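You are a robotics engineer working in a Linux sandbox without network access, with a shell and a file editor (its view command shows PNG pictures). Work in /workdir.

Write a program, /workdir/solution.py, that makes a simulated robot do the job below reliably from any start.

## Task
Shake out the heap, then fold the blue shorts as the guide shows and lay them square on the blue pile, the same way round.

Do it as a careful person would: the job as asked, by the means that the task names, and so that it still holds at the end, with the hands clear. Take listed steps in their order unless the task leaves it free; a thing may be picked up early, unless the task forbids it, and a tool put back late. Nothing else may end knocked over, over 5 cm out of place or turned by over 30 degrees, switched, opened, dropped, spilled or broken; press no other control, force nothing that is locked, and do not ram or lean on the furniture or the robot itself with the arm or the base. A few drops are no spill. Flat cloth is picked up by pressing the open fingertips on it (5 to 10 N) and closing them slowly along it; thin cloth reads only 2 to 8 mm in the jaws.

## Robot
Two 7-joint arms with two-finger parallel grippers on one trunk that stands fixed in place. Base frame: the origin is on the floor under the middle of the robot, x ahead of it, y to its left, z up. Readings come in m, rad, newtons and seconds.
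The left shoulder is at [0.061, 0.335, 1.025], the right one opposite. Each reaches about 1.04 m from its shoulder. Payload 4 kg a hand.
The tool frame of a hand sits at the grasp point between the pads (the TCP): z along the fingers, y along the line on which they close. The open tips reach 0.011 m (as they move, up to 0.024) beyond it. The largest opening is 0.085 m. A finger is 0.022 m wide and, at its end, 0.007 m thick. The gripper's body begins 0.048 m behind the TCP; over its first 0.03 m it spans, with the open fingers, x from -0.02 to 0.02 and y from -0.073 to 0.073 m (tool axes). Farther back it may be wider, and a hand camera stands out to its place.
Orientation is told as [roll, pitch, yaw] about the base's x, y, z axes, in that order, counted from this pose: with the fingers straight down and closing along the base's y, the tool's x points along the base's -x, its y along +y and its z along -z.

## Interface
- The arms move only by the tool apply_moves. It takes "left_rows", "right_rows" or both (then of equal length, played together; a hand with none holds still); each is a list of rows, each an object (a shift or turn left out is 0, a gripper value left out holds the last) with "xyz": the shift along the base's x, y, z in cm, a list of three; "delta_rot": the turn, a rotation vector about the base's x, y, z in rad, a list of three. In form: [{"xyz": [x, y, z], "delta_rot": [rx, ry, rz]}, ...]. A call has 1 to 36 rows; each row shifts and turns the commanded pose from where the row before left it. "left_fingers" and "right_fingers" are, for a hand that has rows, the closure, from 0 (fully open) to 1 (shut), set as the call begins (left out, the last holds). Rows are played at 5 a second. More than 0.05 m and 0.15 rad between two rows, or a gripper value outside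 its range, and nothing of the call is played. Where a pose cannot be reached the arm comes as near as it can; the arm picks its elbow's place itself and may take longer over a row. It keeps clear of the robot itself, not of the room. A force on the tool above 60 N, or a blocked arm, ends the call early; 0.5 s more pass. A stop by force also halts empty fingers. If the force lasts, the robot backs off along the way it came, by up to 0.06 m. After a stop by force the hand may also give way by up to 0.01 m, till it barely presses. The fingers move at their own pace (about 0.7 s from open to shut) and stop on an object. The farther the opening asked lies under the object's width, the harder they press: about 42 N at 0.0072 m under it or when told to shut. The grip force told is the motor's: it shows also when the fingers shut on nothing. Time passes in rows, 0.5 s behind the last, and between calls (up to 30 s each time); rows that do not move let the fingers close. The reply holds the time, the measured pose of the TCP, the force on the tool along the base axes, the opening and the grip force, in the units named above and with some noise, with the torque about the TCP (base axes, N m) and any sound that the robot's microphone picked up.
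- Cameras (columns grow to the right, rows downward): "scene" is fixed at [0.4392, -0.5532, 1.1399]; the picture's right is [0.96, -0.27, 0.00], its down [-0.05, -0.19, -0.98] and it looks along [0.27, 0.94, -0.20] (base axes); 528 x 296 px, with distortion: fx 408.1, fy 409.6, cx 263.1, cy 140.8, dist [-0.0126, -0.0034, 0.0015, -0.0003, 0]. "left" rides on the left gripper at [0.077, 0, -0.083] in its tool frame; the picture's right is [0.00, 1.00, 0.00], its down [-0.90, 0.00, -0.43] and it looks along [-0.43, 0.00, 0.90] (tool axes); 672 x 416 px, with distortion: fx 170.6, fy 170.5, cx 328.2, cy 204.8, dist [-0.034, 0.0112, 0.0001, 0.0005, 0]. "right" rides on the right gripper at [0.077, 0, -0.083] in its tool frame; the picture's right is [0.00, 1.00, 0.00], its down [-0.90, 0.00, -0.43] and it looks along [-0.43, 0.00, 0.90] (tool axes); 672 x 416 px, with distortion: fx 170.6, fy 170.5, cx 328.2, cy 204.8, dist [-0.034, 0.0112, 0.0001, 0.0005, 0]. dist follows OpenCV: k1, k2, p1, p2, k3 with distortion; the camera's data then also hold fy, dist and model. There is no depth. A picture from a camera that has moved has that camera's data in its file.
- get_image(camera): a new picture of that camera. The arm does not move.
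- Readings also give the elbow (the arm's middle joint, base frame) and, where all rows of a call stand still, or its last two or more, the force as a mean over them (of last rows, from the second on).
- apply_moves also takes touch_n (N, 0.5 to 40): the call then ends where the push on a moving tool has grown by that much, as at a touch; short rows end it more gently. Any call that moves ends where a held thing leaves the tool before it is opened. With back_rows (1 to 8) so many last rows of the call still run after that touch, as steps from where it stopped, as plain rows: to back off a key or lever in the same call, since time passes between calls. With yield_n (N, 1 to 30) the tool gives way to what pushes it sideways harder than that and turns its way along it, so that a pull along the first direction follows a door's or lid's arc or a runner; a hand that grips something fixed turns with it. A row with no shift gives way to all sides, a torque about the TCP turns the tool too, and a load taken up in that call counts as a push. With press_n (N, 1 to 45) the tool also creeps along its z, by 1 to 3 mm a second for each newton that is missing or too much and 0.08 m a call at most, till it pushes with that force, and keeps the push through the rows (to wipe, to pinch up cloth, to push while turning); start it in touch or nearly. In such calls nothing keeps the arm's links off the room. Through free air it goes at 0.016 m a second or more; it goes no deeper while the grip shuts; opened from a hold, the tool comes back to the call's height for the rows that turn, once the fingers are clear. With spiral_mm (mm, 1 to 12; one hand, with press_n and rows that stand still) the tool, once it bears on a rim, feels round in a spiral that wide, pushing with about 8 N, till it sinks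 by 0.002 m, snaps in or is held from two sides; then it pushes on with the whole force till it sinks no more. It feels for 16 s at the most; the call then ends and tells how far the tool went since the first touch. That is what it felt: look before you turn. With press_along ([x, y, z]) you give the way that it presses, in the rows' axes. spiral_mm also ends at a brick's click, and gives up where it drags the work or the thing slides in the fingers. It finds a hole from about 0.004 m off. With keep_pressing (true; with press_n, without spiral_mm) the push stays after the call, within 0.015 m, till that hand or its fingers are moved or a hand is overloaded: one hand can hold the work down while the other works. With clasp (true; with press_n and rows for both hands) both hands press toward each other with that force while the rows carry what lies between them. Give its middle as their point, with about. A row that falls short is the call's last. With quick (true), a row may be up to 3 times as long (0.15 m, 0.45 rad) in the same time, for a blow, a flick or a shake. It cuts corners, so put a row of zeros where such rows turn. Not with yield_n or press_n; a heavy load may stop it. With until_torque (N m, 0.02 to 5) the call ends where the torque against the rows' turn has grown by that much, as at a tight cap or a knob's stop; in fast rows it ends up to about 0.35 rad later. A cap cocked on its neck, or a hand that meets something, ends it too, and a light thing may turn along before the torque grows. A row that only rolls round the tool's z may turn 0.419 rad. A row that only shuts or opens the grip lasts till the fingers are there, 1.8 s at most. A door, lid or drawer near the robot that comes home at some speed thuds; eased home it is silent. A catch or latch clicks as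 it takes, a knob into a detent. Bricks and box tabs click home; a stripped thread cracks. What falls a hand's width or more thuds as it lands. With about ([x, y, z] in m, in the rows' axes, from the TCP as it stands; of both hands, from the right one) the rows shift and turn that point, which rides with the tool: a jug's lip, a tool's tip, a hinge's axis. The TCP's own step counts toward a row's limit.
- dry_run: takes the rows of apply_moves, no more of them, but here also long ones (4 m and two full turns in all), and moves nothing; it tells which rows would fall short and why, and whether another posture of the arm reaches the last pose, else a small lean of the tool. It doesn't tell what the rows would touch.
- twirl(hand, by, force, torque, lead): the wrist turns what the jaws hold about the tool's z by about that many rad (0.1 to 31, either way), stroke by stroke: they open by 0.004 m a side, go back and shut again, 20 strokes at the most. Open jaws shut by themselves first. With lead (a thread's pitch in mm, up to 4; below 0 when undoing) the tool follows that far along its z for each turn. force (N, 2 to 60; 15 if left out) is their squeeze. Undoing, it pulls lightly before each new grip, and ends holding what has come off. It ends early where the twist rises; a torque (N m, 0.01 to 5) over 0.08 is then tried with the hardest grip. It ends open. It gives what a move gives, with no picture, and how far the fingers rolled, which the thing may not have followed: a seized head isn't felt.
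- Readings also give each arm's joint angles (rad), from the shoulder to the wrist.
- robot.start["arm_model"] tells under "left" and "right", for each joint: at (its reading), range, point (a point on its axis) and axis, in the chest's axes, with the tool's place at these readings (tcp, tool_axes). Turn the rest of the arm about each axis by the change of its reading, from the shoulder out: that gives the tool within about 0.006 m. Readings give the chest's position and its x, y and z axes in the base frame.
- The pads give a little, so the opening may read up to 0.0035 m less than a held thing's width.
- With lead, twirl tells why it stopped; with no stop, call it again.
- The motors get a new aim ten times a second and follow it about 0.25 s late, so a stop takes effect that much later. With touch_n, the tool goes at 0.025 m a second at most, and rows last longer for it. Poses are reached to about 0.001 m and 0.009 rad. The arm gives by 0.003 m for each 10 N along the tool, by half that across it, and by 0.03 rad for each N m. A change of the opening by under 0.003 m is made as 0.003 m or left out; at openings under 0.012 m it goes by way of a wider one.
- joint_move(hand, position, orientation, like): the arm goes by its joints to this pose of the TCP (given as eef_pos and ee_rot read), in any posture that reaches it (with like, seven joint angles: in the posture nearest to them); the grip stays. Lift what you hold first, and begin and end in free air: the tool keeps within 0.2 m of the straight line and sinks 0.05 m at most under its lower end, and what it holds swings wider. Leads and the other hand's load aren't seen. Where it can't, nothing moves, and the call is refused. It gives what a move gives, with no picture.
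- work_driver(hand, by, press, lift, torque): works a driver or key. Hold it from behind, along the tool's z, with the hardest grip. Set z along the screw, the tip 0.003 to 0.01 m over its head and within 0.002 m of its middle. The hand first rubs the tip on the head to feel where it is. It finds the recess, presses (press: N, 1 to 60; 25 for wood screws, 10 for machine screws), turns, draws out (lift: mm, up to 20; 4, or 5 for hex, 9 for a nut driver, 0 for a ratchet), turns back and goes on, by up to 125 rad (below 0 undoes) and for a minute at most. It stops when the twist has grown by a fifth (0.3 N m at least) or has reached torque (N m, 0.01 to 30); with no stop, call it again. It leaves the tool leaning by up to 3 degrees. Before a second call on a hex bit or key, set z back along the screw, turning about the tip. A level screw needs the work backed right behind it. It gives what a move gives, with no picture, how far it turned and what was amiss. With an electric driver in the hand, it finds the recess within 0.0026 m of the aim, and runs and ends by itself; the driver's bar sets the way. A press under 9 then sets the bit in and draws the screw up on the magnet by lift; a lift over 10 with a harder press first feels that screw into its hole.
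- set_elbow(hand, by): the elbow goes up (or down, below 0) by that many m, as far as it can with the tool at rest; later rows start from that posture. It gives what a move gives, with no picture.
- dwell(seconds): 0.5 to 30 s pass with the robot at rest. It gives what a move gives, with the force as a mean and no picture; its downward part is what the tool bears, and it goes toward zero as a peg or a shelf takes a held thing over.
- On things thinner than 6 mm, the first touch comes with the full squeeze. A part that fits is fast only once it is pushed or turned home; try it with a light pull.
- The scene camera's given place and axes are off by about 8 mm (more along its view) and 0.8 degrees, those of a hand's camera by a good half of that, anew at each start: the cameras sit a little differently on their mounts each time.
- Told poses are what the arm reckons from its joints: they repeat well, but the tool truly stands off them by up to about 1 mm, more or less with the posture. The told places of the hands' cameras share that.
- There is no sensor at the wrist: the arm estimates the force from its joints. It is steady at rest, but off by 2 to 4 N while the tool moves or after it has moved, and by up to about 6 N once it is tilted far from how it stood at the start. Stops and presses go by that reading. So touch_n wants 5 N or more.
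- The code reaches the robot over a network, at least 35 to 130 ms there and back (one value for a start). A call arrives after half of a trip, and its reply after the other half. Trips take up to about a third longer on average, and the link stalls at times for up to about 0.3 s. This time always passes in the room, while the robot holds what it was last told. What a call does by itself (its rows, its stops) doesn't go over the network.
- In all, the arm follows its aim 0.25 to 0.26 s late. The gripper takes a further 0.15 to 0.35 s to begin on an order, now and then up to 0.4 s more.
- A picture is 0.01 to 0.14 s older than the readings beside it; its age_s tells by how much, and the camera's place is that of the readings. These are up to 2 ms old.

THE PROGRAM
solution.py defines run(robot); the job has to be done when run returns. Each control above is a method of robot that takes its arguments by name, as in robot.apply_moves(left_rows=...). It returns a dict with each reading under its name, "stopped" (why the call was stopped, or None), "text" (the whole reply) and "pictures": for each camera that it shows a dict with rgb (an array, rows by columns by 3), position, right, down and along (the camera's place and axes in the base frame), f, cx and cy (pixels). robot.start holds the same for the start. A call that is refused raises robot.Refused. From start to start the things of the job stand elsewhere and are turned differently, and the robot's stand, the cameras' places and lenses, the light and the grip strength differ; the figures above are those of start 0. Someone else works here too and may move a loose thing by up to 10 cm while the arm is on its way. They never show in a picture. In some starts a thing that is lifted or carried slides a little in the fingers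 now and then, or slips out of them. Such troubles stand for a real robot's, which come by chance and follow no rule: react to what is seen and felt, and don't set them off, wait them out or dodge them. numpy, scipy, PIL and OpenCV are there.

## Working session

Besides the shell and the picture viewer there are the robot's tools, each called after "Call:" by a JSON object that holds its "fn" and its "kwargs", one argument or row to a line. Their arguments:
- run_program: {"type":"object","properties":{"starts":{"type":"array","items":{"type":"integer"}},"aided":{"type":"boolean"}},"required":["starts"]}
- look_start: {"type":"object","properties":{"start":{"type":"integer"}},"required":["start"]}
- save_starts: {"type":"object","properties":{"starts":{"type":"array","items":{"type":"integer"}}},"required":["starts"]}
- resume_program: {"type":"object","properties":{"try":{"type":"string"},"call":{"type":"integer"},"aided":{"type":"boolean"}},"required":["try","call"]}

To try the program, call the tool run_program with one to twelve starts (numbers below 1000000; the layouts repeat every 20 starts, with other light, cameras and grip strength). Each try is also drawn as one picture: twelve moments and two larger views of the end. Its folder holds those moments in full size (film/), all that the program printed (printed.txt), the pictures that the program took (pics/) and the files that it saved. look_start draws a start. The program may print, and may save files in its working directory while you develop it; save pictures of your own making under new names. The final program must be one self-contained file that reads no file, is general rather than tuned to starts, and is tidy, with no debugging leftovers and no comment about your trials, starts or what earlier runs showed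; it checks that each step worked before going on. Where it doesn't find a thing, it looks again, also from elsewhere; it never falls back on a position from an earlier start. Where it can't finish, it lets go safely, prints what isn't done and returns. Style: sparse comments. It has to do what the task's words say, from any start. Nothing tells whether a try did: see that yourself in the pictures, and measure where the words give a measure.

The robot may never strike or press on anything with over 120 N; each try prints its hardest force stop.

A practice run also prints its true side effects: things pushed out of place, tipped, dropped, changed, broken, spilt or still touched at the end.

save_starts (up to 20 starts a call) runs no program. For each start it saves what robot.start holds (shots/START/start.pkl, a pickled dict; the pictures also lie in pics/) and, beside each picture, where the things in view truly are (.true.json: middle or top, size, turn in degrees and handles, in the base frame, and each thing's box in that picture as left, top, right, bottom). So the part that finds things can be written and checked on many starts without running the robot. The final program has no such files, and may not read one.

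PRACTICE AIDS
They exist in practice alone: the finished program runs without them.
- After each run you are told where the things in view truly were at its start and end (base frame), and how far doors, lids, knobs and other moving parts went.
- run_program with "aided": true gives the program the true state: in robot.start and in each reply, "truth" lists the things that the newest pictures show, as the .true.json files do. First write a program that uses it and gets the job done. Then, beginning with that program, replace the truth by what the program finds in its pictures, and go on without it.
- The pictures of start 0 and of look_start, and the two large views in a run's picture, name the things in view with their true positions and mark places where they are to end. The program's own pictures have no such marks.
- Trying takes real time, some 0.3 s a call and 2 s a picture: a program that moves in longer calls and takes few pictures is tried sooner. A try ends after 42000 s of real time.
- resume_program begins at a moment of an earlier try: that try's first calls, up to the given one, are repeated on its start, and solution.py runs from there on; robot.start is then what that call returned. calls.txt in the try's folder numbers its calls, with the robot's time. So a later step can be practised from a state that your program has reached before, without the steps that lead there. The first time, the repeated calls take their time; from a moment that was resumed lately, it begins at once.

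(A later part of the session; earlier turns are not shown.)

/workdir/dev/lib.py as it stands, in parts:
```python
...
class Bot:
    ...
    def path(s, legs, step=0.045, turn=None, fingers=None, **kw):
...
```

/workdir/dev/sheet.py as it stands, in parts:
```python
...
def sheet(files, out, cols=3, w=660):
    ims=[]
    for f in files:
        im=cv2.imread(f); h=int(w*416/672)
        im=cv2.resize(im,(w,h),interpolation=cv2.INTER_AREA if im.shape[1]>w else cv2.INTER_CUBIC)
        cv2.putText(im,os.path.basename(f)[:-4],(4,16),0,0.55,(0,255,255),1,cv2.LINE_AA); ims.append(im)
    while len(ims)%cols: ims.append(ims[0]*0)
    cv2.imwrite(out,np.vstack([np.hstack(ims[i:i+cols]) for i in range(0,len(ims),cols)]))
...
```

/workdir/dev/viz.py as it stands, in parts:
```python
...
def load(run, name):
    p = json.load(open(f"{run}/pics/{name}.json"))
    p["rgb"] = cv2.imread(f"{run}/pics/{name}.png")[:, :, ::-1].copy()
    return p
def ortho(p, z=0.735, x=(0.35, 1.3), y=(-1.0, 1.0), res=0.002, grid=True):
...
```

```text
truly, at the start (base frame, m): blue shorts middle [0.641, 0.435, 0.767], its own corners (two of the hem, then the upper outer ends) [[0.619, 0.484, 0.736], [0.604, 0.354, 0.736], [0.617, 0.365, 0.763], [0.591, 0.42, 0.737]], the middle of its top edge [0.672, 0.358, 0.803], 21% lying open; folded blue shorts middle [0.658, 0.056, 0.759], turned -88.0 degrees; folded blue shorts middle [0.647, 0.051, 0.743], turned -89.0 degrees
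truly, at the end (base frame, m): blue shorts middle [0.672, -0.322, 0.759], its own corners (two of the hem, then the upper outer ends) [[0.599, -0.229, 0.736], [0.686, -0.333, 0.736], [0.575, -0.193, 0.752], [0.886, -0.297, 0.748]], the middle of its top edge [0.764, -0.238, 0.746], 28% lying open; folded blue shorts middle [0.658, 0.056, 0.759], turned -88.0 degrees; folded blue shorts middle [0.647, 0.051, 0.743], turned -89.0 degrees
: None
    left [0.5, -0.2389, 1.0209] F [0.3, -1.0, 0.0] w 0.0851 g 0.0 q [1.15, 0.7, 0.34, 1.06, -0.06, 0.93, -0.32]
    right [0.7737, -0.5907, 0.8434] F [1.4, -1.1, -0.8] w 0.0 g 21.8 q [2.45, -0.98, 2.55, 1.31, 1.0, 0.48, -0.67]
    own [[0.516, -0.274, 0.736], [0.677, -0.312, 0.736], [0.47, -0.256, 0.748], [0.504, -0.245, 0.746]] neck [0.433, -0.375, 0.755] open 0.19 top 0.83
    tip [ 0.504 -0.234] [ 0.58 -0.81]
  hover t=52.7 real=858 stop: None
    left [0.5128, -0.2471, 0.7627] F [-0.5, -0.2, 1.2] w 0.0605 g 0.8 q [0.93, 1.21, 0.1, 0.7, -0.12, 1.1, 0.11]
    right [0.7736, -0.5908, 0.8433] F [0.8, -1.4, -0.1] w 0.0 g 21.7 q [2.45, -0.98, 2.55, 1.31, 1.0, 0.48, -0.67]
    own [[0.517, -0.274, 0.736], [0.677, -0.312, 0.736], [0.466, -0.258, 0.741], [0.504, -0.245, 0.739]] neck [0.427, -0.375, 0.753] open 0.2 top 0.832
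  pressed t=53.8 real=876 stop: None
    left [0.5127, -0.2473, 0.7607] F [-1.2, -0.6, 4.1] w 0.0605 g 1.1 q [0.93, 1.21, 0.1, 0.71, -0.12, 1.09, 0.11]
    right [0.7736, -0.5907, 0.8433] F [0.9, -1.4, 0.0] w 0.0 g 21.9 q [2.45, -0.98, 2.55, 1.31, 1.0, 0.48, -0.67]
    own [[0.517, -0.274, 0.736], [0.677, -0.312, 0.736], [0.466, -0.259, 0.74], [0.504, -0.244, 0.739]] neck [0.427, -0.374, 0.753] open 0.2 top 0.832
  pinched t=56.3 real=928 stop: None
    left [0.5135, -0.2479, 0.7639] F [0.3, 0.4, 6.8] w 0.007 g 21.7 q [0.93, 1.21, 0.1, 0.7, -0.12, 1.09, 0.11]
    right [0.7735, -0.5907, 0.8433] F [0.4, 0.0, -0.5] w 0.0 g 21.6 q [2.45, -0.98, 2.55, 1.31, 1.0, 0.48, -0.67]
    own [[0.521, -0.277, 0.736], [0.677, -0.312, 0.736], [0.479, -0.252, 0.739], [0.509, -0.24, 0.74]] neck [0.427, -0.348, 0.753] open 0.19 top 0.83
both t=63.5 real=1053 stop: None
    left [0.5195, -0.264, 1.1649] F [-1.0, -0.8, -1.3] w 0.0067 g 21.2 q [0.99, 0.49, 0.14, 1.2, -0.17, 0.56, 0.12]
    right [0.5202, -0.5943, 1.1696] F [1.9, -1.0, 0.4] w 0.0 g 21.7 q [0.93, -0.25, 1.22, 1.9, 0.71, 0.51, -0.6]
    own [[0.559, -0.233, 0.8], [0.67, -0.335, 0.736], [0.503, -0.213, 0.866], [0.525, -0.271, 1.141]] neck [0.534, -0.235, 1.047] open 0.16 top 1.181
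survey t=77.2 real=1296 stop: None
    left [0.5509, 0.1207, 1.0012] F [0.3, -0.9, -2.5] w 0.0448 g 0.0 q [0.57, 0.34, 0.23, 1.66, -0.13, 0.8, 0.12]
    right [0.4993, -0.4502, 1.1006] F [0.4, -0.5, -1.2] w 0.0851 g 0.0 q [1.67, -0.53, 1.44, 1.66, 0.61, 1.23, -0.27]
    own [[0.599, -0.229, 0.736], [0.686, -0.333, 0.736], [0.575, -0.193, 0.752], [0.886, -0.297, 0.748]] neck [0.764, -0.238, 0.746] open 0.28 top 0.801

start 19: the program ran to its end; ended at 71 s after 27 calls; force stops 0; side effects: none; picture: runs/008_start19/film.png
truly, at the start (base frame, m): blue shorts middle [0.641, 0.435, 0.767], its own corners (two of the hem, then the upper outer ends) [[0.619, 0.484, 0.736], [0.604, 0.354, 0.736], [0.617, 0.365, 0.763], [0.591, 0.42, 0.737]], the middle of its top edge [0.672, 0.358, 0.803], 21% lying open; folded blue shorts middle [0.659, 0.049, 0.759], turned -99.0 degrees; folded blue shorts middle [0.65, 0.054, 0.743], turned -100.0 degrees
truly, at the end (base frame, m): blue shorts middle [0.759, -0.423, 0.747], its own corners (two of the hem, then the upper outer ends) [[0.86, -0.668, 0.758], [0.578, -0.327, 0.736], [0.84, -0.184, 0.749], [0.656, -0.393, 0.752]], the middle of its top edge [0.685, -0.292, 0.754], 50% lying open; folded blue shorts middle [0.659, 0.049, 0.759], turned -99.0 degrees; folded blue shorts middle [0.65, 0.054, 0.743], turned -100.0 degrees
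 [0.4993, -0.2403, 1.0201] F [1.1, 1.4, 1.6] w 0.0853 g 0.1 q [1.05, 0.7, 0.14, 1.05, 0.09, 0.93, -0.4]
    right [0.774, -0.5889, 0.978] F [-2.4, -0.5, -1.5] w 0.0044 g 33.3 q [0.06, 0.87, 0.91, 1.18, -0.98, 0.85, 0.57]
    own [[0.778, -0.589, 0.952], [0.572, -0.361, 0.736], [0.683, -0.248, 0.74], [0.569, -0.454, 0.8]] neck [0.604, -0.334, 0.756] open 0.24 top 0.993
    tip [ 0.694 -0.256] [-0.03 -1.  ]
  hover t=50.4 real=1124 stop: None
    left [0.6913, -0.2587, 0.763] F [-0.3, 0.1, 0.8] w 0.0604 g 0.1 q [0.36, 1.47, -0.86, 0.66, 0.28, 0.6, 0.9]
    right [0.7739, -0.5897, 0.9775] F [-3.3, -0.9, -1.1] w 0.0044 g 33.0 q [0.06, 0.87, 0.91, 1.17, -0.98, 0.85, 0.57]
    own [[0.777, -0.59, 0.952], [0.572, -0.361, 0.736], [0.681, -0.249, 0.74], [0.569, -0.454, 0.8]] neck [0.604, -0.334, 0.755] open 0.24 top 0.993
  pressed t=51.4 real=1156 stop: None
    left [0.6915, -0.2586, 0.7581] F [0.1, 0.8, 1.4] w 0.0604 g 0.6 q [0.36, 1.48, -0.87, 0.66, 0.28, 0.6, 0.91]
    right [0.7739, -0.5895, 0.9778] F [-3.4, -0.8, -1.0] w 0.0044 g 32.7 q [0.06, 0.87, 0.91, 1.17, -0.98, 0.85, 0.57]
    own [[0.777, -0.59, 0.952], [0.572, -0.361, 0.736], [0.682, -0.249, 0.74], [0.569, -0.454, 0.8]] neck [0.604, -0.334, 0.755] open 0.24 top 0.993
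  pinched t=53.4 real=1226 stop: None
    left [0.6922, -0.2594, 0.7612] F [-2.8, 1.3, 6.8] w 0.004 g 32.8 q [0.35, 1.48, -0.87, 0.66, 0.28, 0.59, 0.92]
    right [0.7736, -0.5892, 0.9779] F [-3.6, -1.1, -0.7] w 0.0044 g 32.9 q [0.06, 0.87, 0.91, 1.18, -0.98, 0.85, 0.57]
    own [[0.777, -0.59, 0.953], [0.572, -0.361, 0.736], [0.687, -0.256, 0.739], [0.57, -0.453, 0.8]] neck [0.615, -0.324, 0.751] open 0.24 top 0.993
both t=60.3 real=1404 stop: None
    left [0.5185, -0.1981, 1.162] F [-1.8, -0.5, -2.5] w 0.0036 g 32.7 q [0.84, 0.37, -0.01, 1.4, -0.01, 0.49, 0.02]
    right [0.5216, -0.6615, 1.1706] F [-2.4, 0.5, -0.6] w 0.0044 g 32.9 q [0.38, 0.06, 1.08, 1.81, -0.25, 0.42, 0.25]
    own [[0.531, -0.667, 1.147], [0.579, -0.322, 0.736], [0.514, -0.197, 1.137], [0.465, -0.391, 0.943]] neck [0.492, -0.305, 0.971] open 0.19 top 1.19
survey t=70.9 real=1598 stop: None
    left [0.5503, 0.1199, 0.9989] F [1.3, 0.1, -0.1] w 0.0448 g 0.0 q [0.42, 0.34, 0.03, 1.66, -0.03, 0.78, 0.04]
    right [0.5013, -0.4504, 1.0995] F [-2.0, 0.6, -0.5] w 0.0848 g 0.0 q [0.18, 0.11, 0.6, 1.65, -0.23, 1.09, 0.48]
    own [[0.86, -0.668, 0.758], [0.578, -0.327, 0.736], [0.84, -0.184, 0.749], [0.656, -0.393, 0.752]] neck [0.685, -0.292, 0.754] open 0.5 top 0.797
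```

```bash
cd /workdir && cat dev/orth.py dev/sheet.py dev/viz.py && ls runs/008_start0 runs/008_start0/pics
```

```text
import sys,glob,os; sys.path.insert(0,'dev')
from viz import *
r=glob.glob(f"runs/{sys.argv[1]}*")[0]
ns=sys.argv[2].split(',') if len(sys.argv)>2 and sys.argv[2]!='-' else [os.path.basename(f)[:3] for f in sorted(glob.glob(r+'/pics/*right.png')) if not os.path.basename(f).startswith('000')]
box=[float(a) for a in sys.argv[3].split(',')] if len(sys.argv)>3 else [0.35,1.05,-0.85,-0.05]
res=float(sys.argv[4]) if len(sys.argv)>4 else 0.0016
cols=int(sys.argv[5]) if len(sys.argv)>5 else 4
z=float(sys.argv[6]) if len(sys.argv)>6 else 0.74
a=[]
for n in ns:
    nm=os.path.basename(glob.glob(f"{r}/pics/{n}_*.png")[0])[:-4]
    im=cv2.convertScaleAbs(ortho(load(r,nm),z=z,x=box[:2],y=box[2:],res=res),alpha=1.3)
    cv2.putText(im,nm,(40,30),0,0.5,(0,0,255),1); a.append(im)
cols=min(cols,len(a))
while len(a)%cols: a.append(a[0]*0)
cv2.imwrite('v/b.png',np.vstack([np.hstack(a[i:i+cols]) for i in range(0,len(a),cols)]))
import sys, glob, cv2, numpy as np, os
def sheet(files, out, cols=3, w=660):
    ims=[]
    for f in files:
        im=cv2.imread(f); h=int(w*416/672)
        im=cv2.resize(im,(w,h),interpolation=cv2.INTER_AREA if im.shape[1]>w else cv2.INTER_CUBIC)
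        cv2.putText(im,os.path.basename(f)[:-4],(4,16),0,0.55,(0,255,255),1,cv2.LINE_AA); ims.append(im)
    while len(ims)%cols: ims.append(ims[0]*0)
    cv2.imwrite(out,np.vstack([np.hstack(ims[i:i+cols]) for i in range(0,len(ims),cols)]))
if __name__=="__main__":
    run=glob.glob(f"runs/{sys.argv[1]}*")[0]
    lo=int(sys.argv[2]) if len(sys.argv)>2 else 1
    hi=int(sys.argv[3]) if len(sys.argv)>3 else 9999
    cols=int(sys.argv[4]) if len(sys.argv)>4 else 3
    w=int(sys.argv[5]) if len(sys.argv)>5 else 600
    fs=[f for f in sorted(glob.glob(run+"/pics/*.png")) if lo<=int(os.path.basename(f).split("_")[0])<=hi]
    sheet(fs,"v/a.png",cols,w)
import pickle, json, numpy as np, cv2, sys
def project(p, P):
    d = np.asarray(P, float) - np.asarray(p["position"])
    z = d @ np.asarray(p["along"])
    zz = np.maximum(z, 1e-3)
    x = d @ np.asarray(p["right"]) / zz; y = d @ np.asarray(p["down"]) / zz
    k1, k2, p1, p2, k3 = p["dist"]
    r2 = np.minimum(x*x + y*y, 20)
    g = 1 + k1*r2 + k2*r2*r2 + k3*r2**3
    u = p["f"]*(x*g + 2*p1*x*y + p2*(r2+2*x*x)) + p["cx"]
    v = p["fy"]*(y*g + p1*(r2+2*y*y) + 2*p2*x*y) + p["cy"]
    bad = (z < 0.01) | (r2 > 7)
    return np.where(bad, -1e3, u), np.where(bad, -1e3, v)
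def load(run, name):
    p = json.load(open(f"{run}/pics/{name}.json"))
    p["rgb"] = cv2.imread(f"{run}/pics/{name}.png")[:, :, ::-1].copy()
    return p
def ortho(p, z=0.735, x=(0.35, 1.3), y=(-1.0, 1.0), res=0.002, grid=True):
    xs = np.arange(x[1], x[0], -res); ys = np.arange(y[1], y[0], -res)
    X, Y = np.meshgrid(xs, ys, indexing="ij")
    u, v = project(p, np.dstack([X, Y, np.full_like(X, z)]))
    im = cv2.remap(p["rgb"][:, :, ::-1].copy(), u.astype(np.float32), v.astype(np.float32), cv2.INTER_CUBIC)
    if grid:
        for gx in np.arange(np.ceil(x[0]*10)/10, x[1], 0.1):
            r = int(round((x[1]-gx)/res)); cv2.putText(im, f"{gx:.1f}", (0, r), 0, 0.4, (0,255,255), 1)
            for gy in np.arange(np.ceil(y[0]*10)/10, y[1], 0.1):
                c = int(round((y[1]-gy)/res)); cv2.drawMarker(im, (c, r), (0,255,255), cv2.MARKER_CROSS, 5)
        for gy in np.arange(np.ceil(y[0]*10)/10, y[1], 0.1):
            c = int(round((y[1]-gy)/res)); cv2.putText(im, f"{gy:.1f}", (c-10, 12), 0, 0.4, (0,255,255), 1)
    return im
runs/008_start0:
calls.txt
film
film.png
pics
printed.txt
solution.py

runs/008_start0/pics:
000_left.json
000_left.png
000_right.json
000_right.png
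000_scene.json
000_scene.png
002_right.json
002_right.png
003_left.json
003_left.png
012_right.json
012_right.png
015_right.json
015_right.png
022_left.json
022_left.png
025_left.json
025_left.png
038_right.json
038_right.png
```

```bash
cd /workdir && cat > dev/multi.py <<'EOF'
import sys,glob,os; sys.path.insert(0,'dev')
from viz import *
# usage: multi.py RUN idx(python index into non-000 pics, comma list) box res cols
runs=sorted(glob.glob(f"runs/{sys.argv[1]}_start*"),key=lambda r:int(r.split('start')[1]))
idx=[int(i) for i in sys.argv[2].split(',')]
box=[float(a) for a in sys.argv[3].split(',')] if len(sys.argv)>3 and sys.argv[3]!='-' else [0.38,1.02,-0.82,-0.06]
res=float(sys.argv[4]) if len(sys.argv)>4 else 0.0016
cols=int(sys.argv[5]) if len(sys.argv)>5 else 4
if len(sys.argv)>6: runs=[r for r in runs if r.split('start')[1] in sys.argv[6].split(',')]
a=[]
for r in runs:
    ps=[os.path.basename(f)[:-4] for f in sorted(glob.glob(r+'/pics/*.png')) if not os.path.basename(f).startswith('000')]
    for i in idx:
        if i>=len(ps) or -i>len(ps): continue
        nm=ps[i]
        im=cv2.convertScaleAbs(ortho(load(r,nm),z=0.74,x=box[:2],y=box[2:],res=res),alpha=1.3)
        cv2.putText(im,r.split('_')[-1]+' '+nm,(40,30),0,0.5,(0,0,255),1); a.append(im)
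cols=min(cols,len(a))
while len(a)%cols: a.append(a[0]*0)
cv2.imwrite('v/b.png',np.vstack([np.hstack(a[i:i+cols]) for i in range(0,len(a),cols)]))
EOF
python3 dev/multi.py 008 -1
```

```text
(no output)
```

View /workdir/v/b.png

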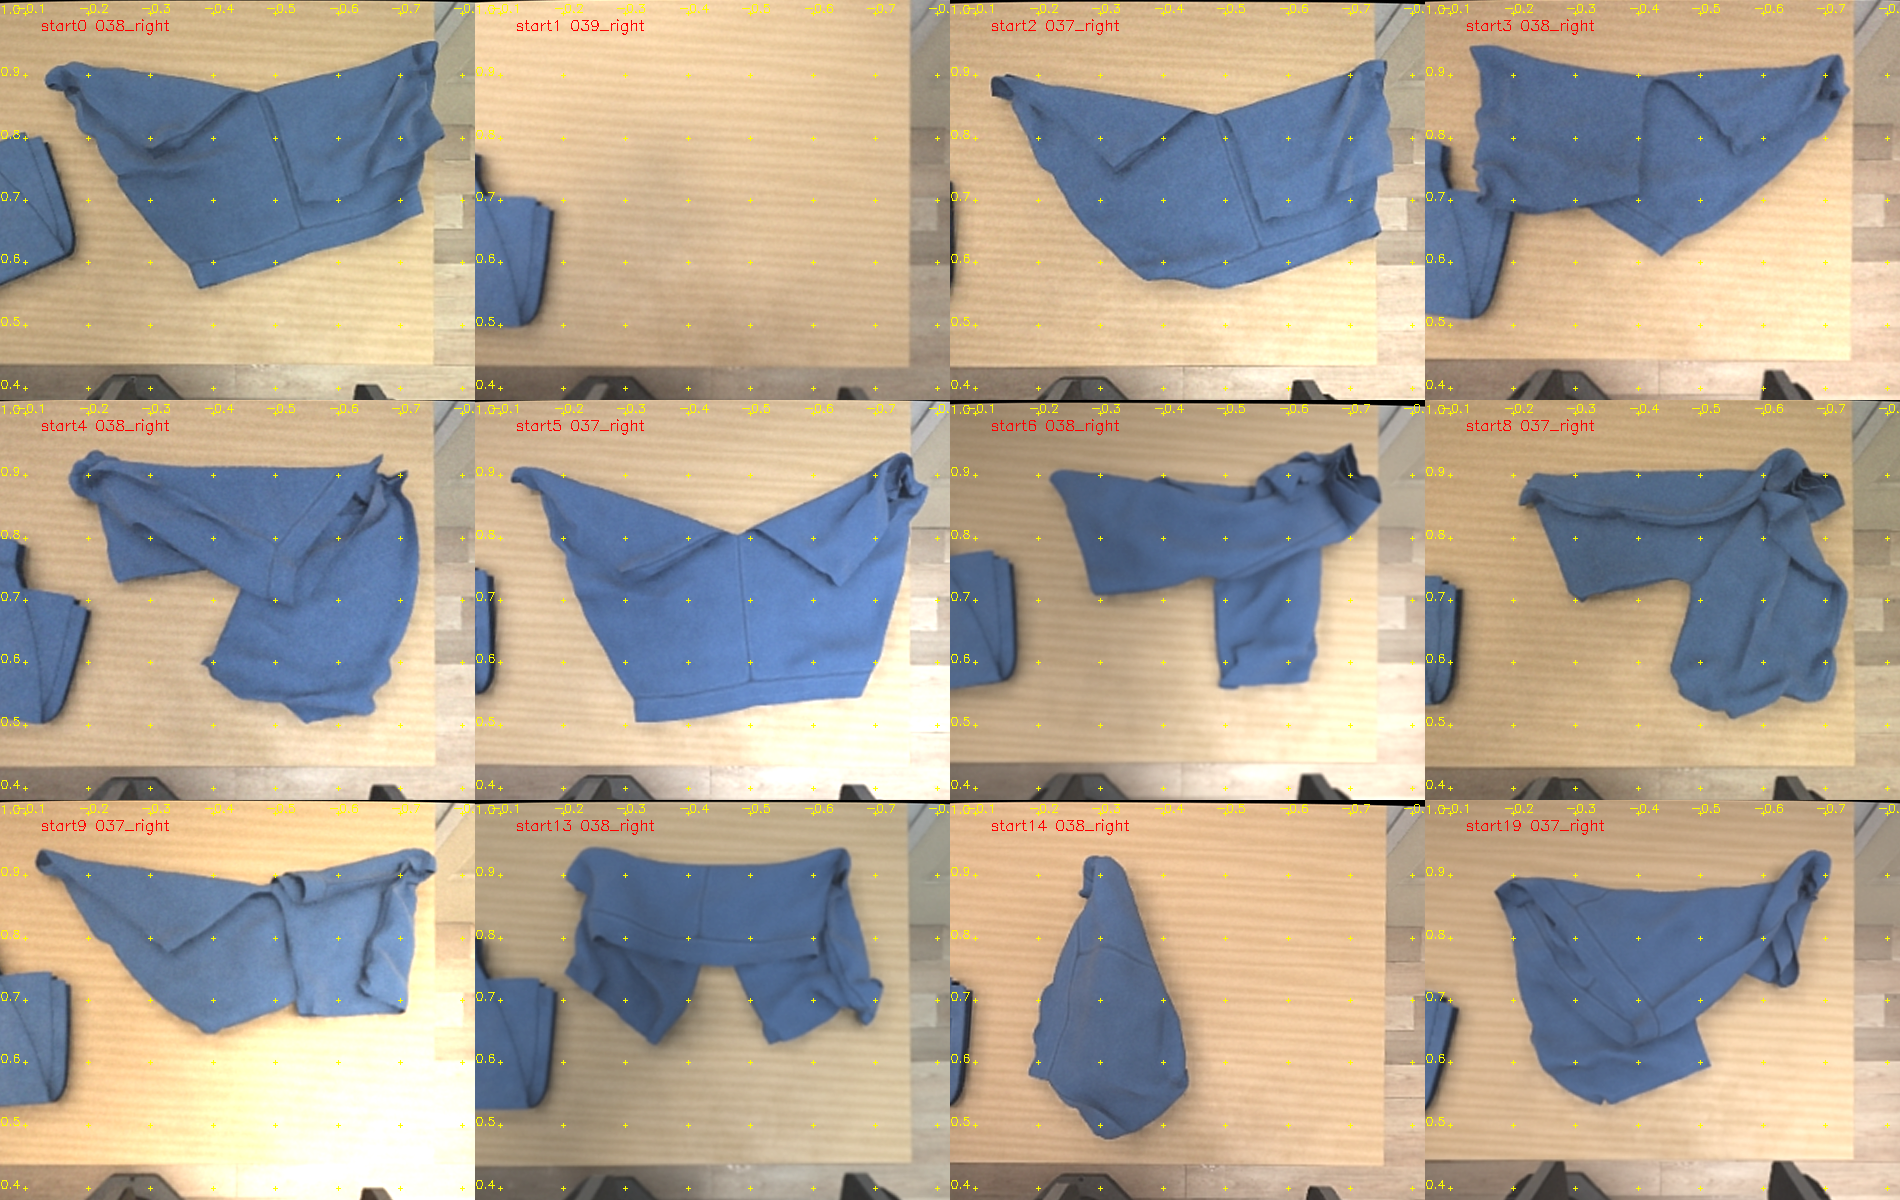

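```bash
cd /workdir && python3 dev/multi.py 008 3 0.38,1.02,0.1,0.86 && cp v/b.png v/c.png && python3 dev/multi.py 008 5 && for s in 0 1 2 3 4 5 6 8 9 13 14 19; do echo == $s; grep -E "variant|drop|EXTRA|tip" runs/008_start$s/printed.txt | cut -c1-220 | head -8; grep -A3 -E "^hang" runs/008_start$s/printed.txt | grep own; done
```

```text
== 0
variant 0 [0.616 0.305]
    drop 0.353 [0.557 0.379 1.092]
    tip [0.608 0.33 ] [0.49 0.87]
    drop 0.576 [ 0.541 -0.339  0.868]
    tip [ 0.556 -0.304] [ 0.86 -0.5 ]
    own [[0.584, 0.437, 0.93], [0.556, 0.321, 1.287], [0.55, 0.421, 1.434], [0.608, 0.446, 1.088]] neck [0.57, 0.458, 1.256] open 0.1 top 1.475
    own [[0.57, -0.388, 1.34], [0.577, -0.25, 0.885], [0.643, -0.338, 0.961], [0.603, -0.453, 1.217]] neck [0.571, -0.364, 1.107] open 0.12 top 1.461
== 1
variant 0 [0.609 0.309]
    drop 0.24 [0.553 0.38  1.205]
    EXTRA 26.2 ['stops so far: 1, the hardest at 66 N', 'stopped in row 16 (left hand): the force on the tool passed its limit at 66 N (the readings are from after the stop); the commanded pose is now the measured one']
    tip [0.538 0.39 ] [0.74 0.68]
    EXTRA 29.5 ['right hand out of reach, approached as far as the arm can: row 5 (row 5: the arm would meet the other arm; short by 0.006 m and 0.017 rad)', 'stops so far: 1, the hardest at 66 N']
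    EXTRA 30.5 ['stops so far: 1, the hardest at 66 N']
    EXTRA 32.6 ['stops so far: 1, the hardest at 66 N']
    EXTRA 34.1 ['right hand out of reach, approached as far as the arm can: row 2 (row 2: the arm would meet the other arm; short by 0.01 m and 0.07 rad)', 'stops so far: 1, the hardest at 66 N']
    own [[0.555, 0.391, 0.919], [0.58, 0.344, 1.383], [0.582, 0.435, 1.419], [0.593, 0.45, 1.086]] neck [0.572, 0.438, 1.252] open 0.11 top 1.474
    own [[0.551, 0.381, 0.736], [0.747, 0.618, 0.803], [0.777, 0.661, 0.743], [0.607, 0.475, 0.739]] neck [0.677, 0.568, 0.743] open 0.34 top 0.809
== 2
variant 1 [0.613 0.303]
    drop 0.359 [0.544 0.379 1.085]
    tip [0.602 0.344] [0.49 0.87]
    drop 0.609 [ 0.689 -0.353  0.834]
    tip [ 0.712 -0.292] [ 0.24 -0.97]
    own [[0.563, 0.455, 0.925], [0.522, 0.41, 1.289], [0.566, 0.428, 1.433], [0.597, 0.462, 1.088]] neck [0.57, 0.463, 1.256] open 0.1 top 1.475
    own [[0.531, -0.349, 1.307], [0.668, -0.285, 0.86], [0.577, -0.414, 0.939], [0.506, -0.336, 1.192]] neck [0.542, -0.35, 1.085] open 0.11 top 1.451
== 3
variant 1 [0.617 0.309]
    drop 0.502 [0.545 0.379 0.945]
    tip [0.52  0.392] [0.83 0.55]
    drop 0.587 [ 0.63  -0.348  0.858]
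    tip [ 0.58  -0.252] [ 0.53 -0.85]
    own [[0.535, 0.401, 0.933], [0.58, 0.358, 1.381], [0.591, 0.427, 1.441], [0.639, 0.44, 1.095]] neck [0.606, 0.454, 1.263] open 0.09 top 1.476
    own [[0.581, -0.34, 1.425], [0.591, -0.419, 0.829], [0.656, -0.367, 0.842], [0.534, -0.374, 1.038]] neck [0.66, -0.473, 0.978] open 0.11 top 1.459
== 4
variant 2 [0.758 0.428]
    drop 0.424 [0.559 0.38  1.02 ]
    tip [0.574 0.33 ] [0.5  0.87]
    drop 0.513 [ 0.653 -0.352  0.926]
    tip [ 0.552 -0.32 ] [ 0.72 -0.69]
    own [[0.601, 0.345, 1.238], [0.638, 0.343, 1.273], [0.546, 0.342, 1.014], [0.542, 0.443, 1.003]] neck [0.51, 0.356, 1.042] open 0.12 top 1.48
    own [[0.598, -0.306, 0.868], [0.531, -0.436, 0.985], [0.562, -0.341, 1.418], [0.528, -0.308, 1.244]] neck [0.582, -0.339, 1.426] open 0.11 top 1.44
== 5
variant 1 [0.612 0.309]
    drop 0.493 [0.567 0.382 0.952]
    tip [0.554 0.378] [0.68 0.73]
    drop 0.614 [ 0.602 -0.345  0.83 ]
    tip [ 0.622 -0.278] [ 0.7  -0.71]
    own [[0.555, 0.428, 0.931], [0.558, 0.351, 1.392], [0.572, 0.435, 1.443], [0.604, 0.453, 1.103]] neck [0.576, 0.46, 1.267] open 0.11 top 1.477
    own [[0.587, -0.33, 1.405], [0.599, -0.318, 0.836], [0.609, -0.436, 0.877], [0.605, -0.448, 1.089]] neck [0.523, -0.373, 1.006] open 0.12 top 1.458
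== 6
variant 4 [0.74 0.49]
    drop 0.351 [0.555 0.378 1.093]
    tip [0.546 0.42 ] [0.8 0.6]
    drop 0.465 [ 0.576 -0.343  0.979]
    tip [ 0.548 -0.36 ] [ 0.78 -0.62]
    own [[0.56, 0.294, 1.233], [0.594, 0.47, 1.031], [0.606, 0.406, 1.022], [0.552, 0.346, 1.065]] neck [0.632, 0.381, 1.093] open 0.11 top 1.458
    own [[0.628, -0.258, 1.044], [0.577, -0.347, 0.974], [0.545, -0.329, 1.379], [0.551, -0.338, 1.424]] neck [0.583, -0.355, 1.376] open 0.09 top 1.464
== 8
variant 4 [0.737 0.487]
    drop 0.348 [0.569 0.38  1.095]
    tip [0.592 0.382] [0.48 0.88]
    drop 0.445 [ 0.586 -0.344  0.998]
    tip [ 0.594 -0.292] [ 0.82 -0.57]
    own [[0.562, 0.316, 1.222], [0.583, 0.46, 1.036], [0.639, 0.404, 1.031], [0.574, 0.333, 1.073]] neck [0.667, 0.382, 1.106] open 0.11 top 1.458
    own [[0.601, -0.228, 1.039], [0.579, -0.356, 0.988], [0.568, -0.312, 1.382], [0.569, -0.324, 1.413]] neck [0.586, -0.363, 1.37] open 0.1 top 1.464
== 9
variant 3 [0.547 0.539]
    drop 0.416 [0.553 0.38  1.03 ]
    tip [0.57  0.336] [0.13 0.99]
    drop 0.6 [ 0.536 -0.34   0.842]
    tip [ 0.554 -0.342] [ 0.77 -0.63]
    own [[0.601, 0.418, 1.398], [0.674, 0.346, 0.933], [0.551, 0.36, 1.051], [0.63, 0.398, 1.33]] neck [0.604, 0.395, 1.217] open 0.11 top 1.478
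    own [[0.537, -0.281, 0.871], [0.575, -0.263, 1.25], [0.558, -0.385, 1.272], [0.643, -0.287, 1.002]] neck [0.599, -0.242, 1.169] open 0.1 top 1.456
== 13
variant 3 [0.547 0.551]
    drop 0.512 [0.672 0.391 0.933]
    tip [0.648 0.342] [0.25 0.97]
    drop 0.43 [ 0.723 -0.358  1.008]
    tip [ 0.666 -0.236] [ 0.33 -0.94]
    own [[0.582, 0.407, 1.385], [0.669, 0.41, 0.919], [0.547, 0.385, 1.041], [0.631, 0.406, 1.322]] neck [0.603, 0.404, 1.212] open 0.1 top 1.478
    own [[0.625, -0.382, 0.862], [0.531, -0.293, 1.201], [0.54, -0.297, 1.296], [0.568, -0.296, 1.035]] neck [0.572, -0.362, 1.186] open 0.11 top 1.454
== 14
variant 2 [0.771 0.426]
    drop 0.459 [0.606 0.386 0.984]
    tip [0.43 0.44] [0.99 0.15]
    EXTRA 43.6 ['stopped in row 28 (right hand): the held thing left the tool; the commanded pose is now the measured one']
    drop 0.379 [ 0.377 -0.324  1.056]
    tip [ 0.504 -0.234] [ 0.58 -0.81]
    own [[0.528, 0.4, 0.93], [0.549, 0.391, 1.259], [0.613, 0.315, 0.991], [0.487, 0.431, 0.936]] neck [0.499, 0.289, 1.009] open 0.11 top 1.469
    own [[0.516, -0.274, 0.736], [0.677, -0.312, 0.736], [0.47, -0.256, 0.747], [0.504, -0.246, 0.746]] neck [0.433, -0.375, 0.755] open 0.19 top 0.831
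== 19
variant 5 [0.654 0.441]
    drop 0.383 [0.635 0.387 1.062]
    tip [0.622 0.372] [0.51 0.86]
    drop 0.513 [ 0.663 -0.352  0.927]
    tip [ 0.694 -0.256] [-0.03 -1.  ]
    own [[0.646, 0.392, 1.025], [0.685, 0.38, 1.073], [0.61, 0.397, 1.357], [0.599, 0.328, 1.288]] neck [0.604, 0.33, 1.433] open 0.11 top 1.492
    own [[0.575, -0.341, 1.421], [0.551, -0.439, 0.83], [0.661, -0.298, 0.854], [0.495, -0.391, 1.089]] neck [0.56, -0.327, 0.979] open 0.12 top 1.46
```

View /workdir/v/c.png

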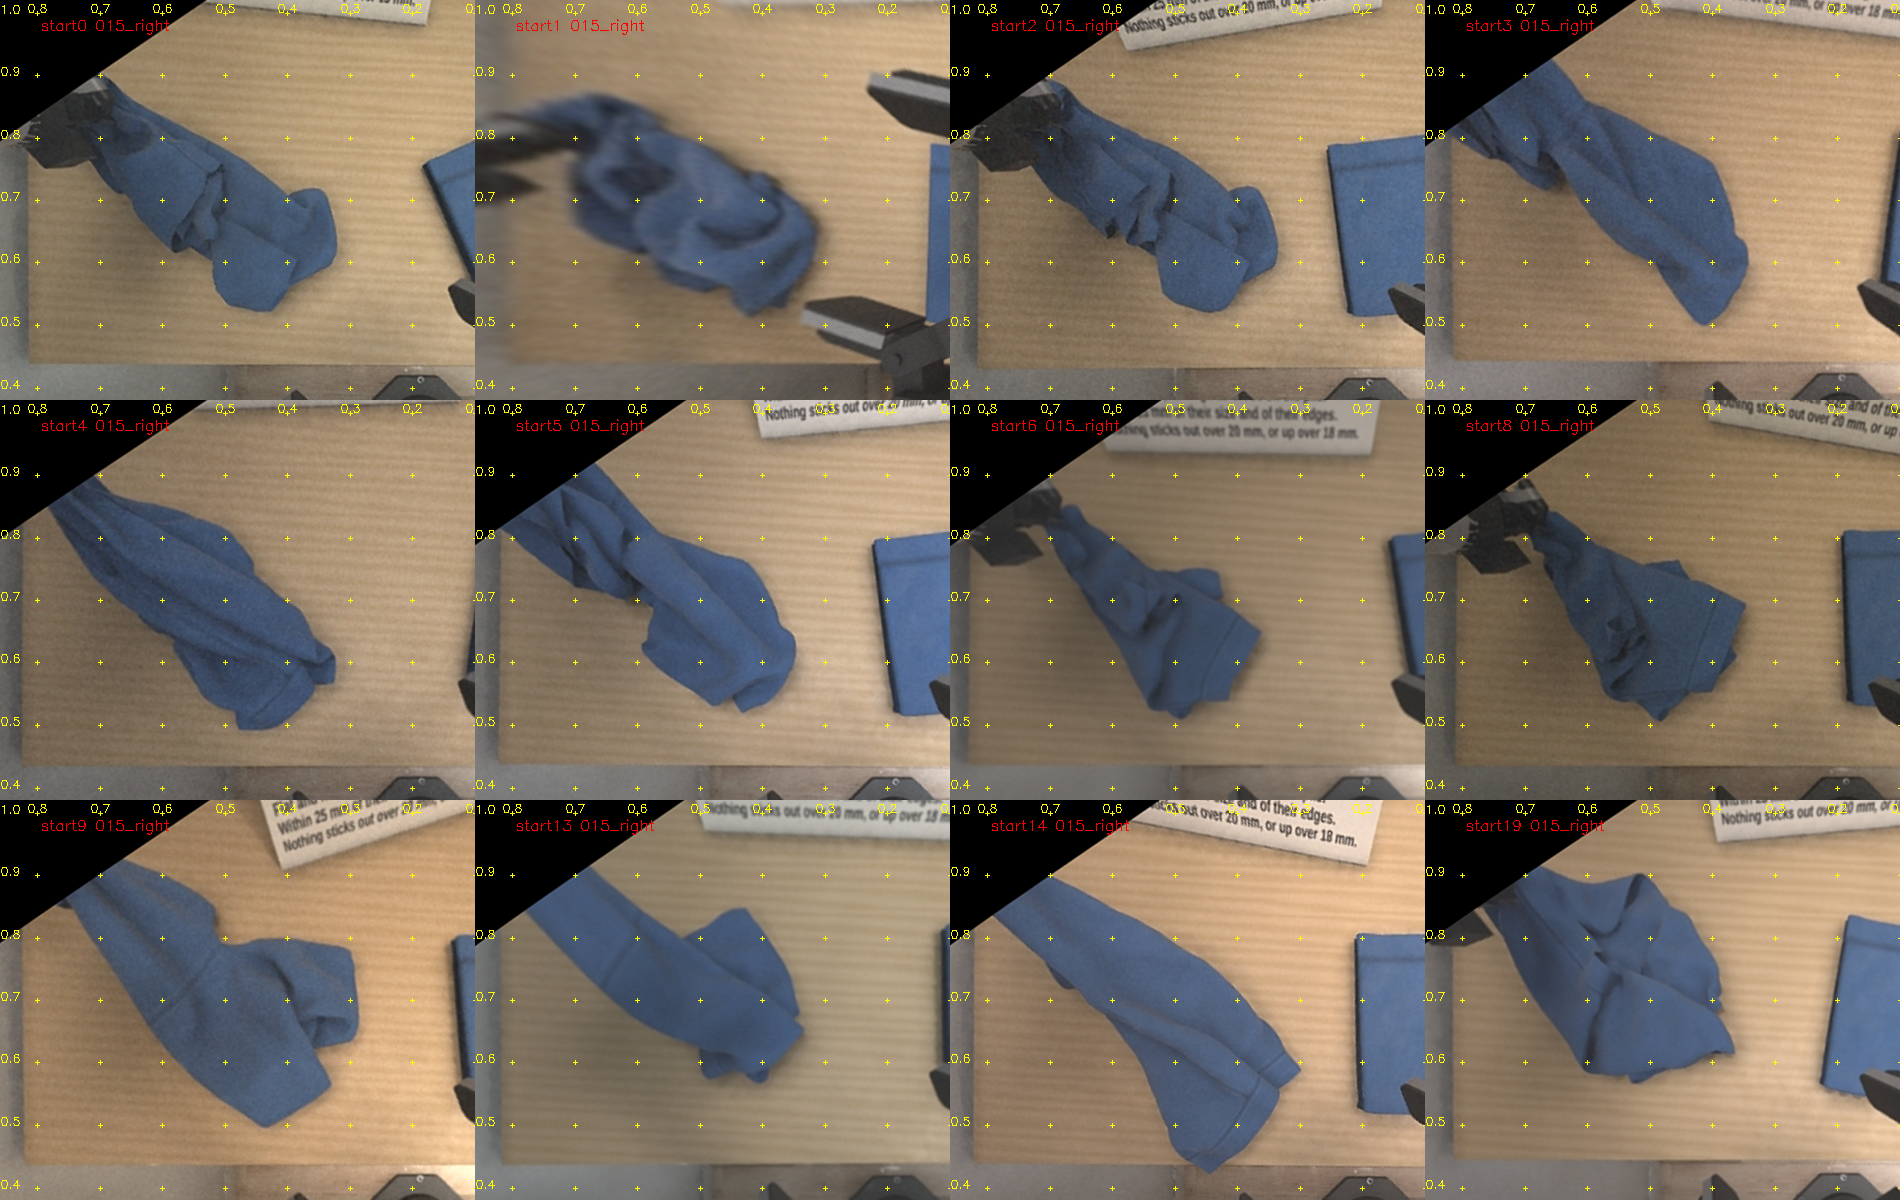

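View /workdir/v/b.png

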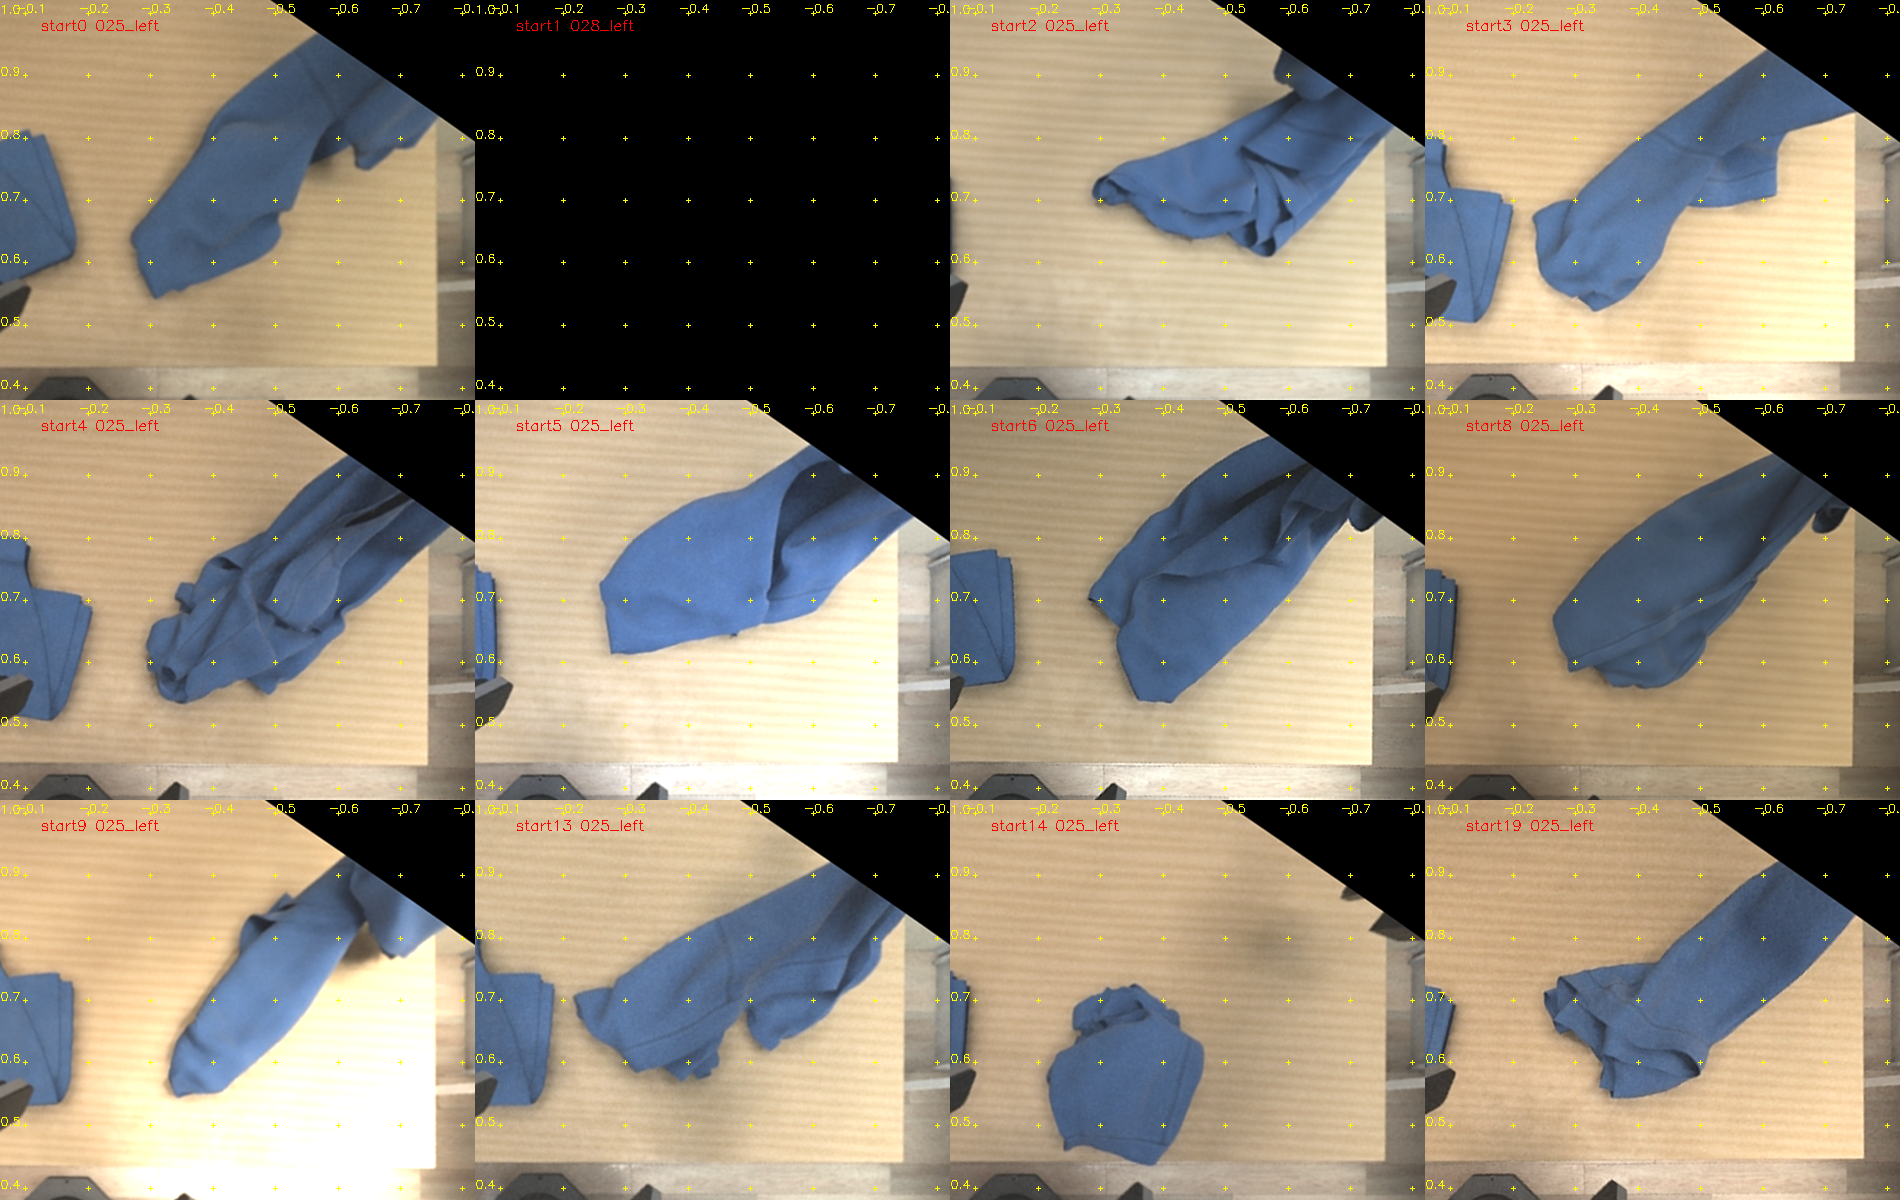

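```bash
cd /workdir && python3 - <<'EOF'
import sys,glob; sys.path.insert(0,'dev')
from sheet import sheet
fs=[]
for s in [0,1,2,3,5,6,9,19]:
    ps=sorted(f for f in glob.glob(f'runs/008_start{s}/pics/*.png') if '/000_' not in f)
    fs+=[ps[2],ps[4]]
sheet(fs,'v/a.png',4,480)
EOF
```

```text
(no output)
```

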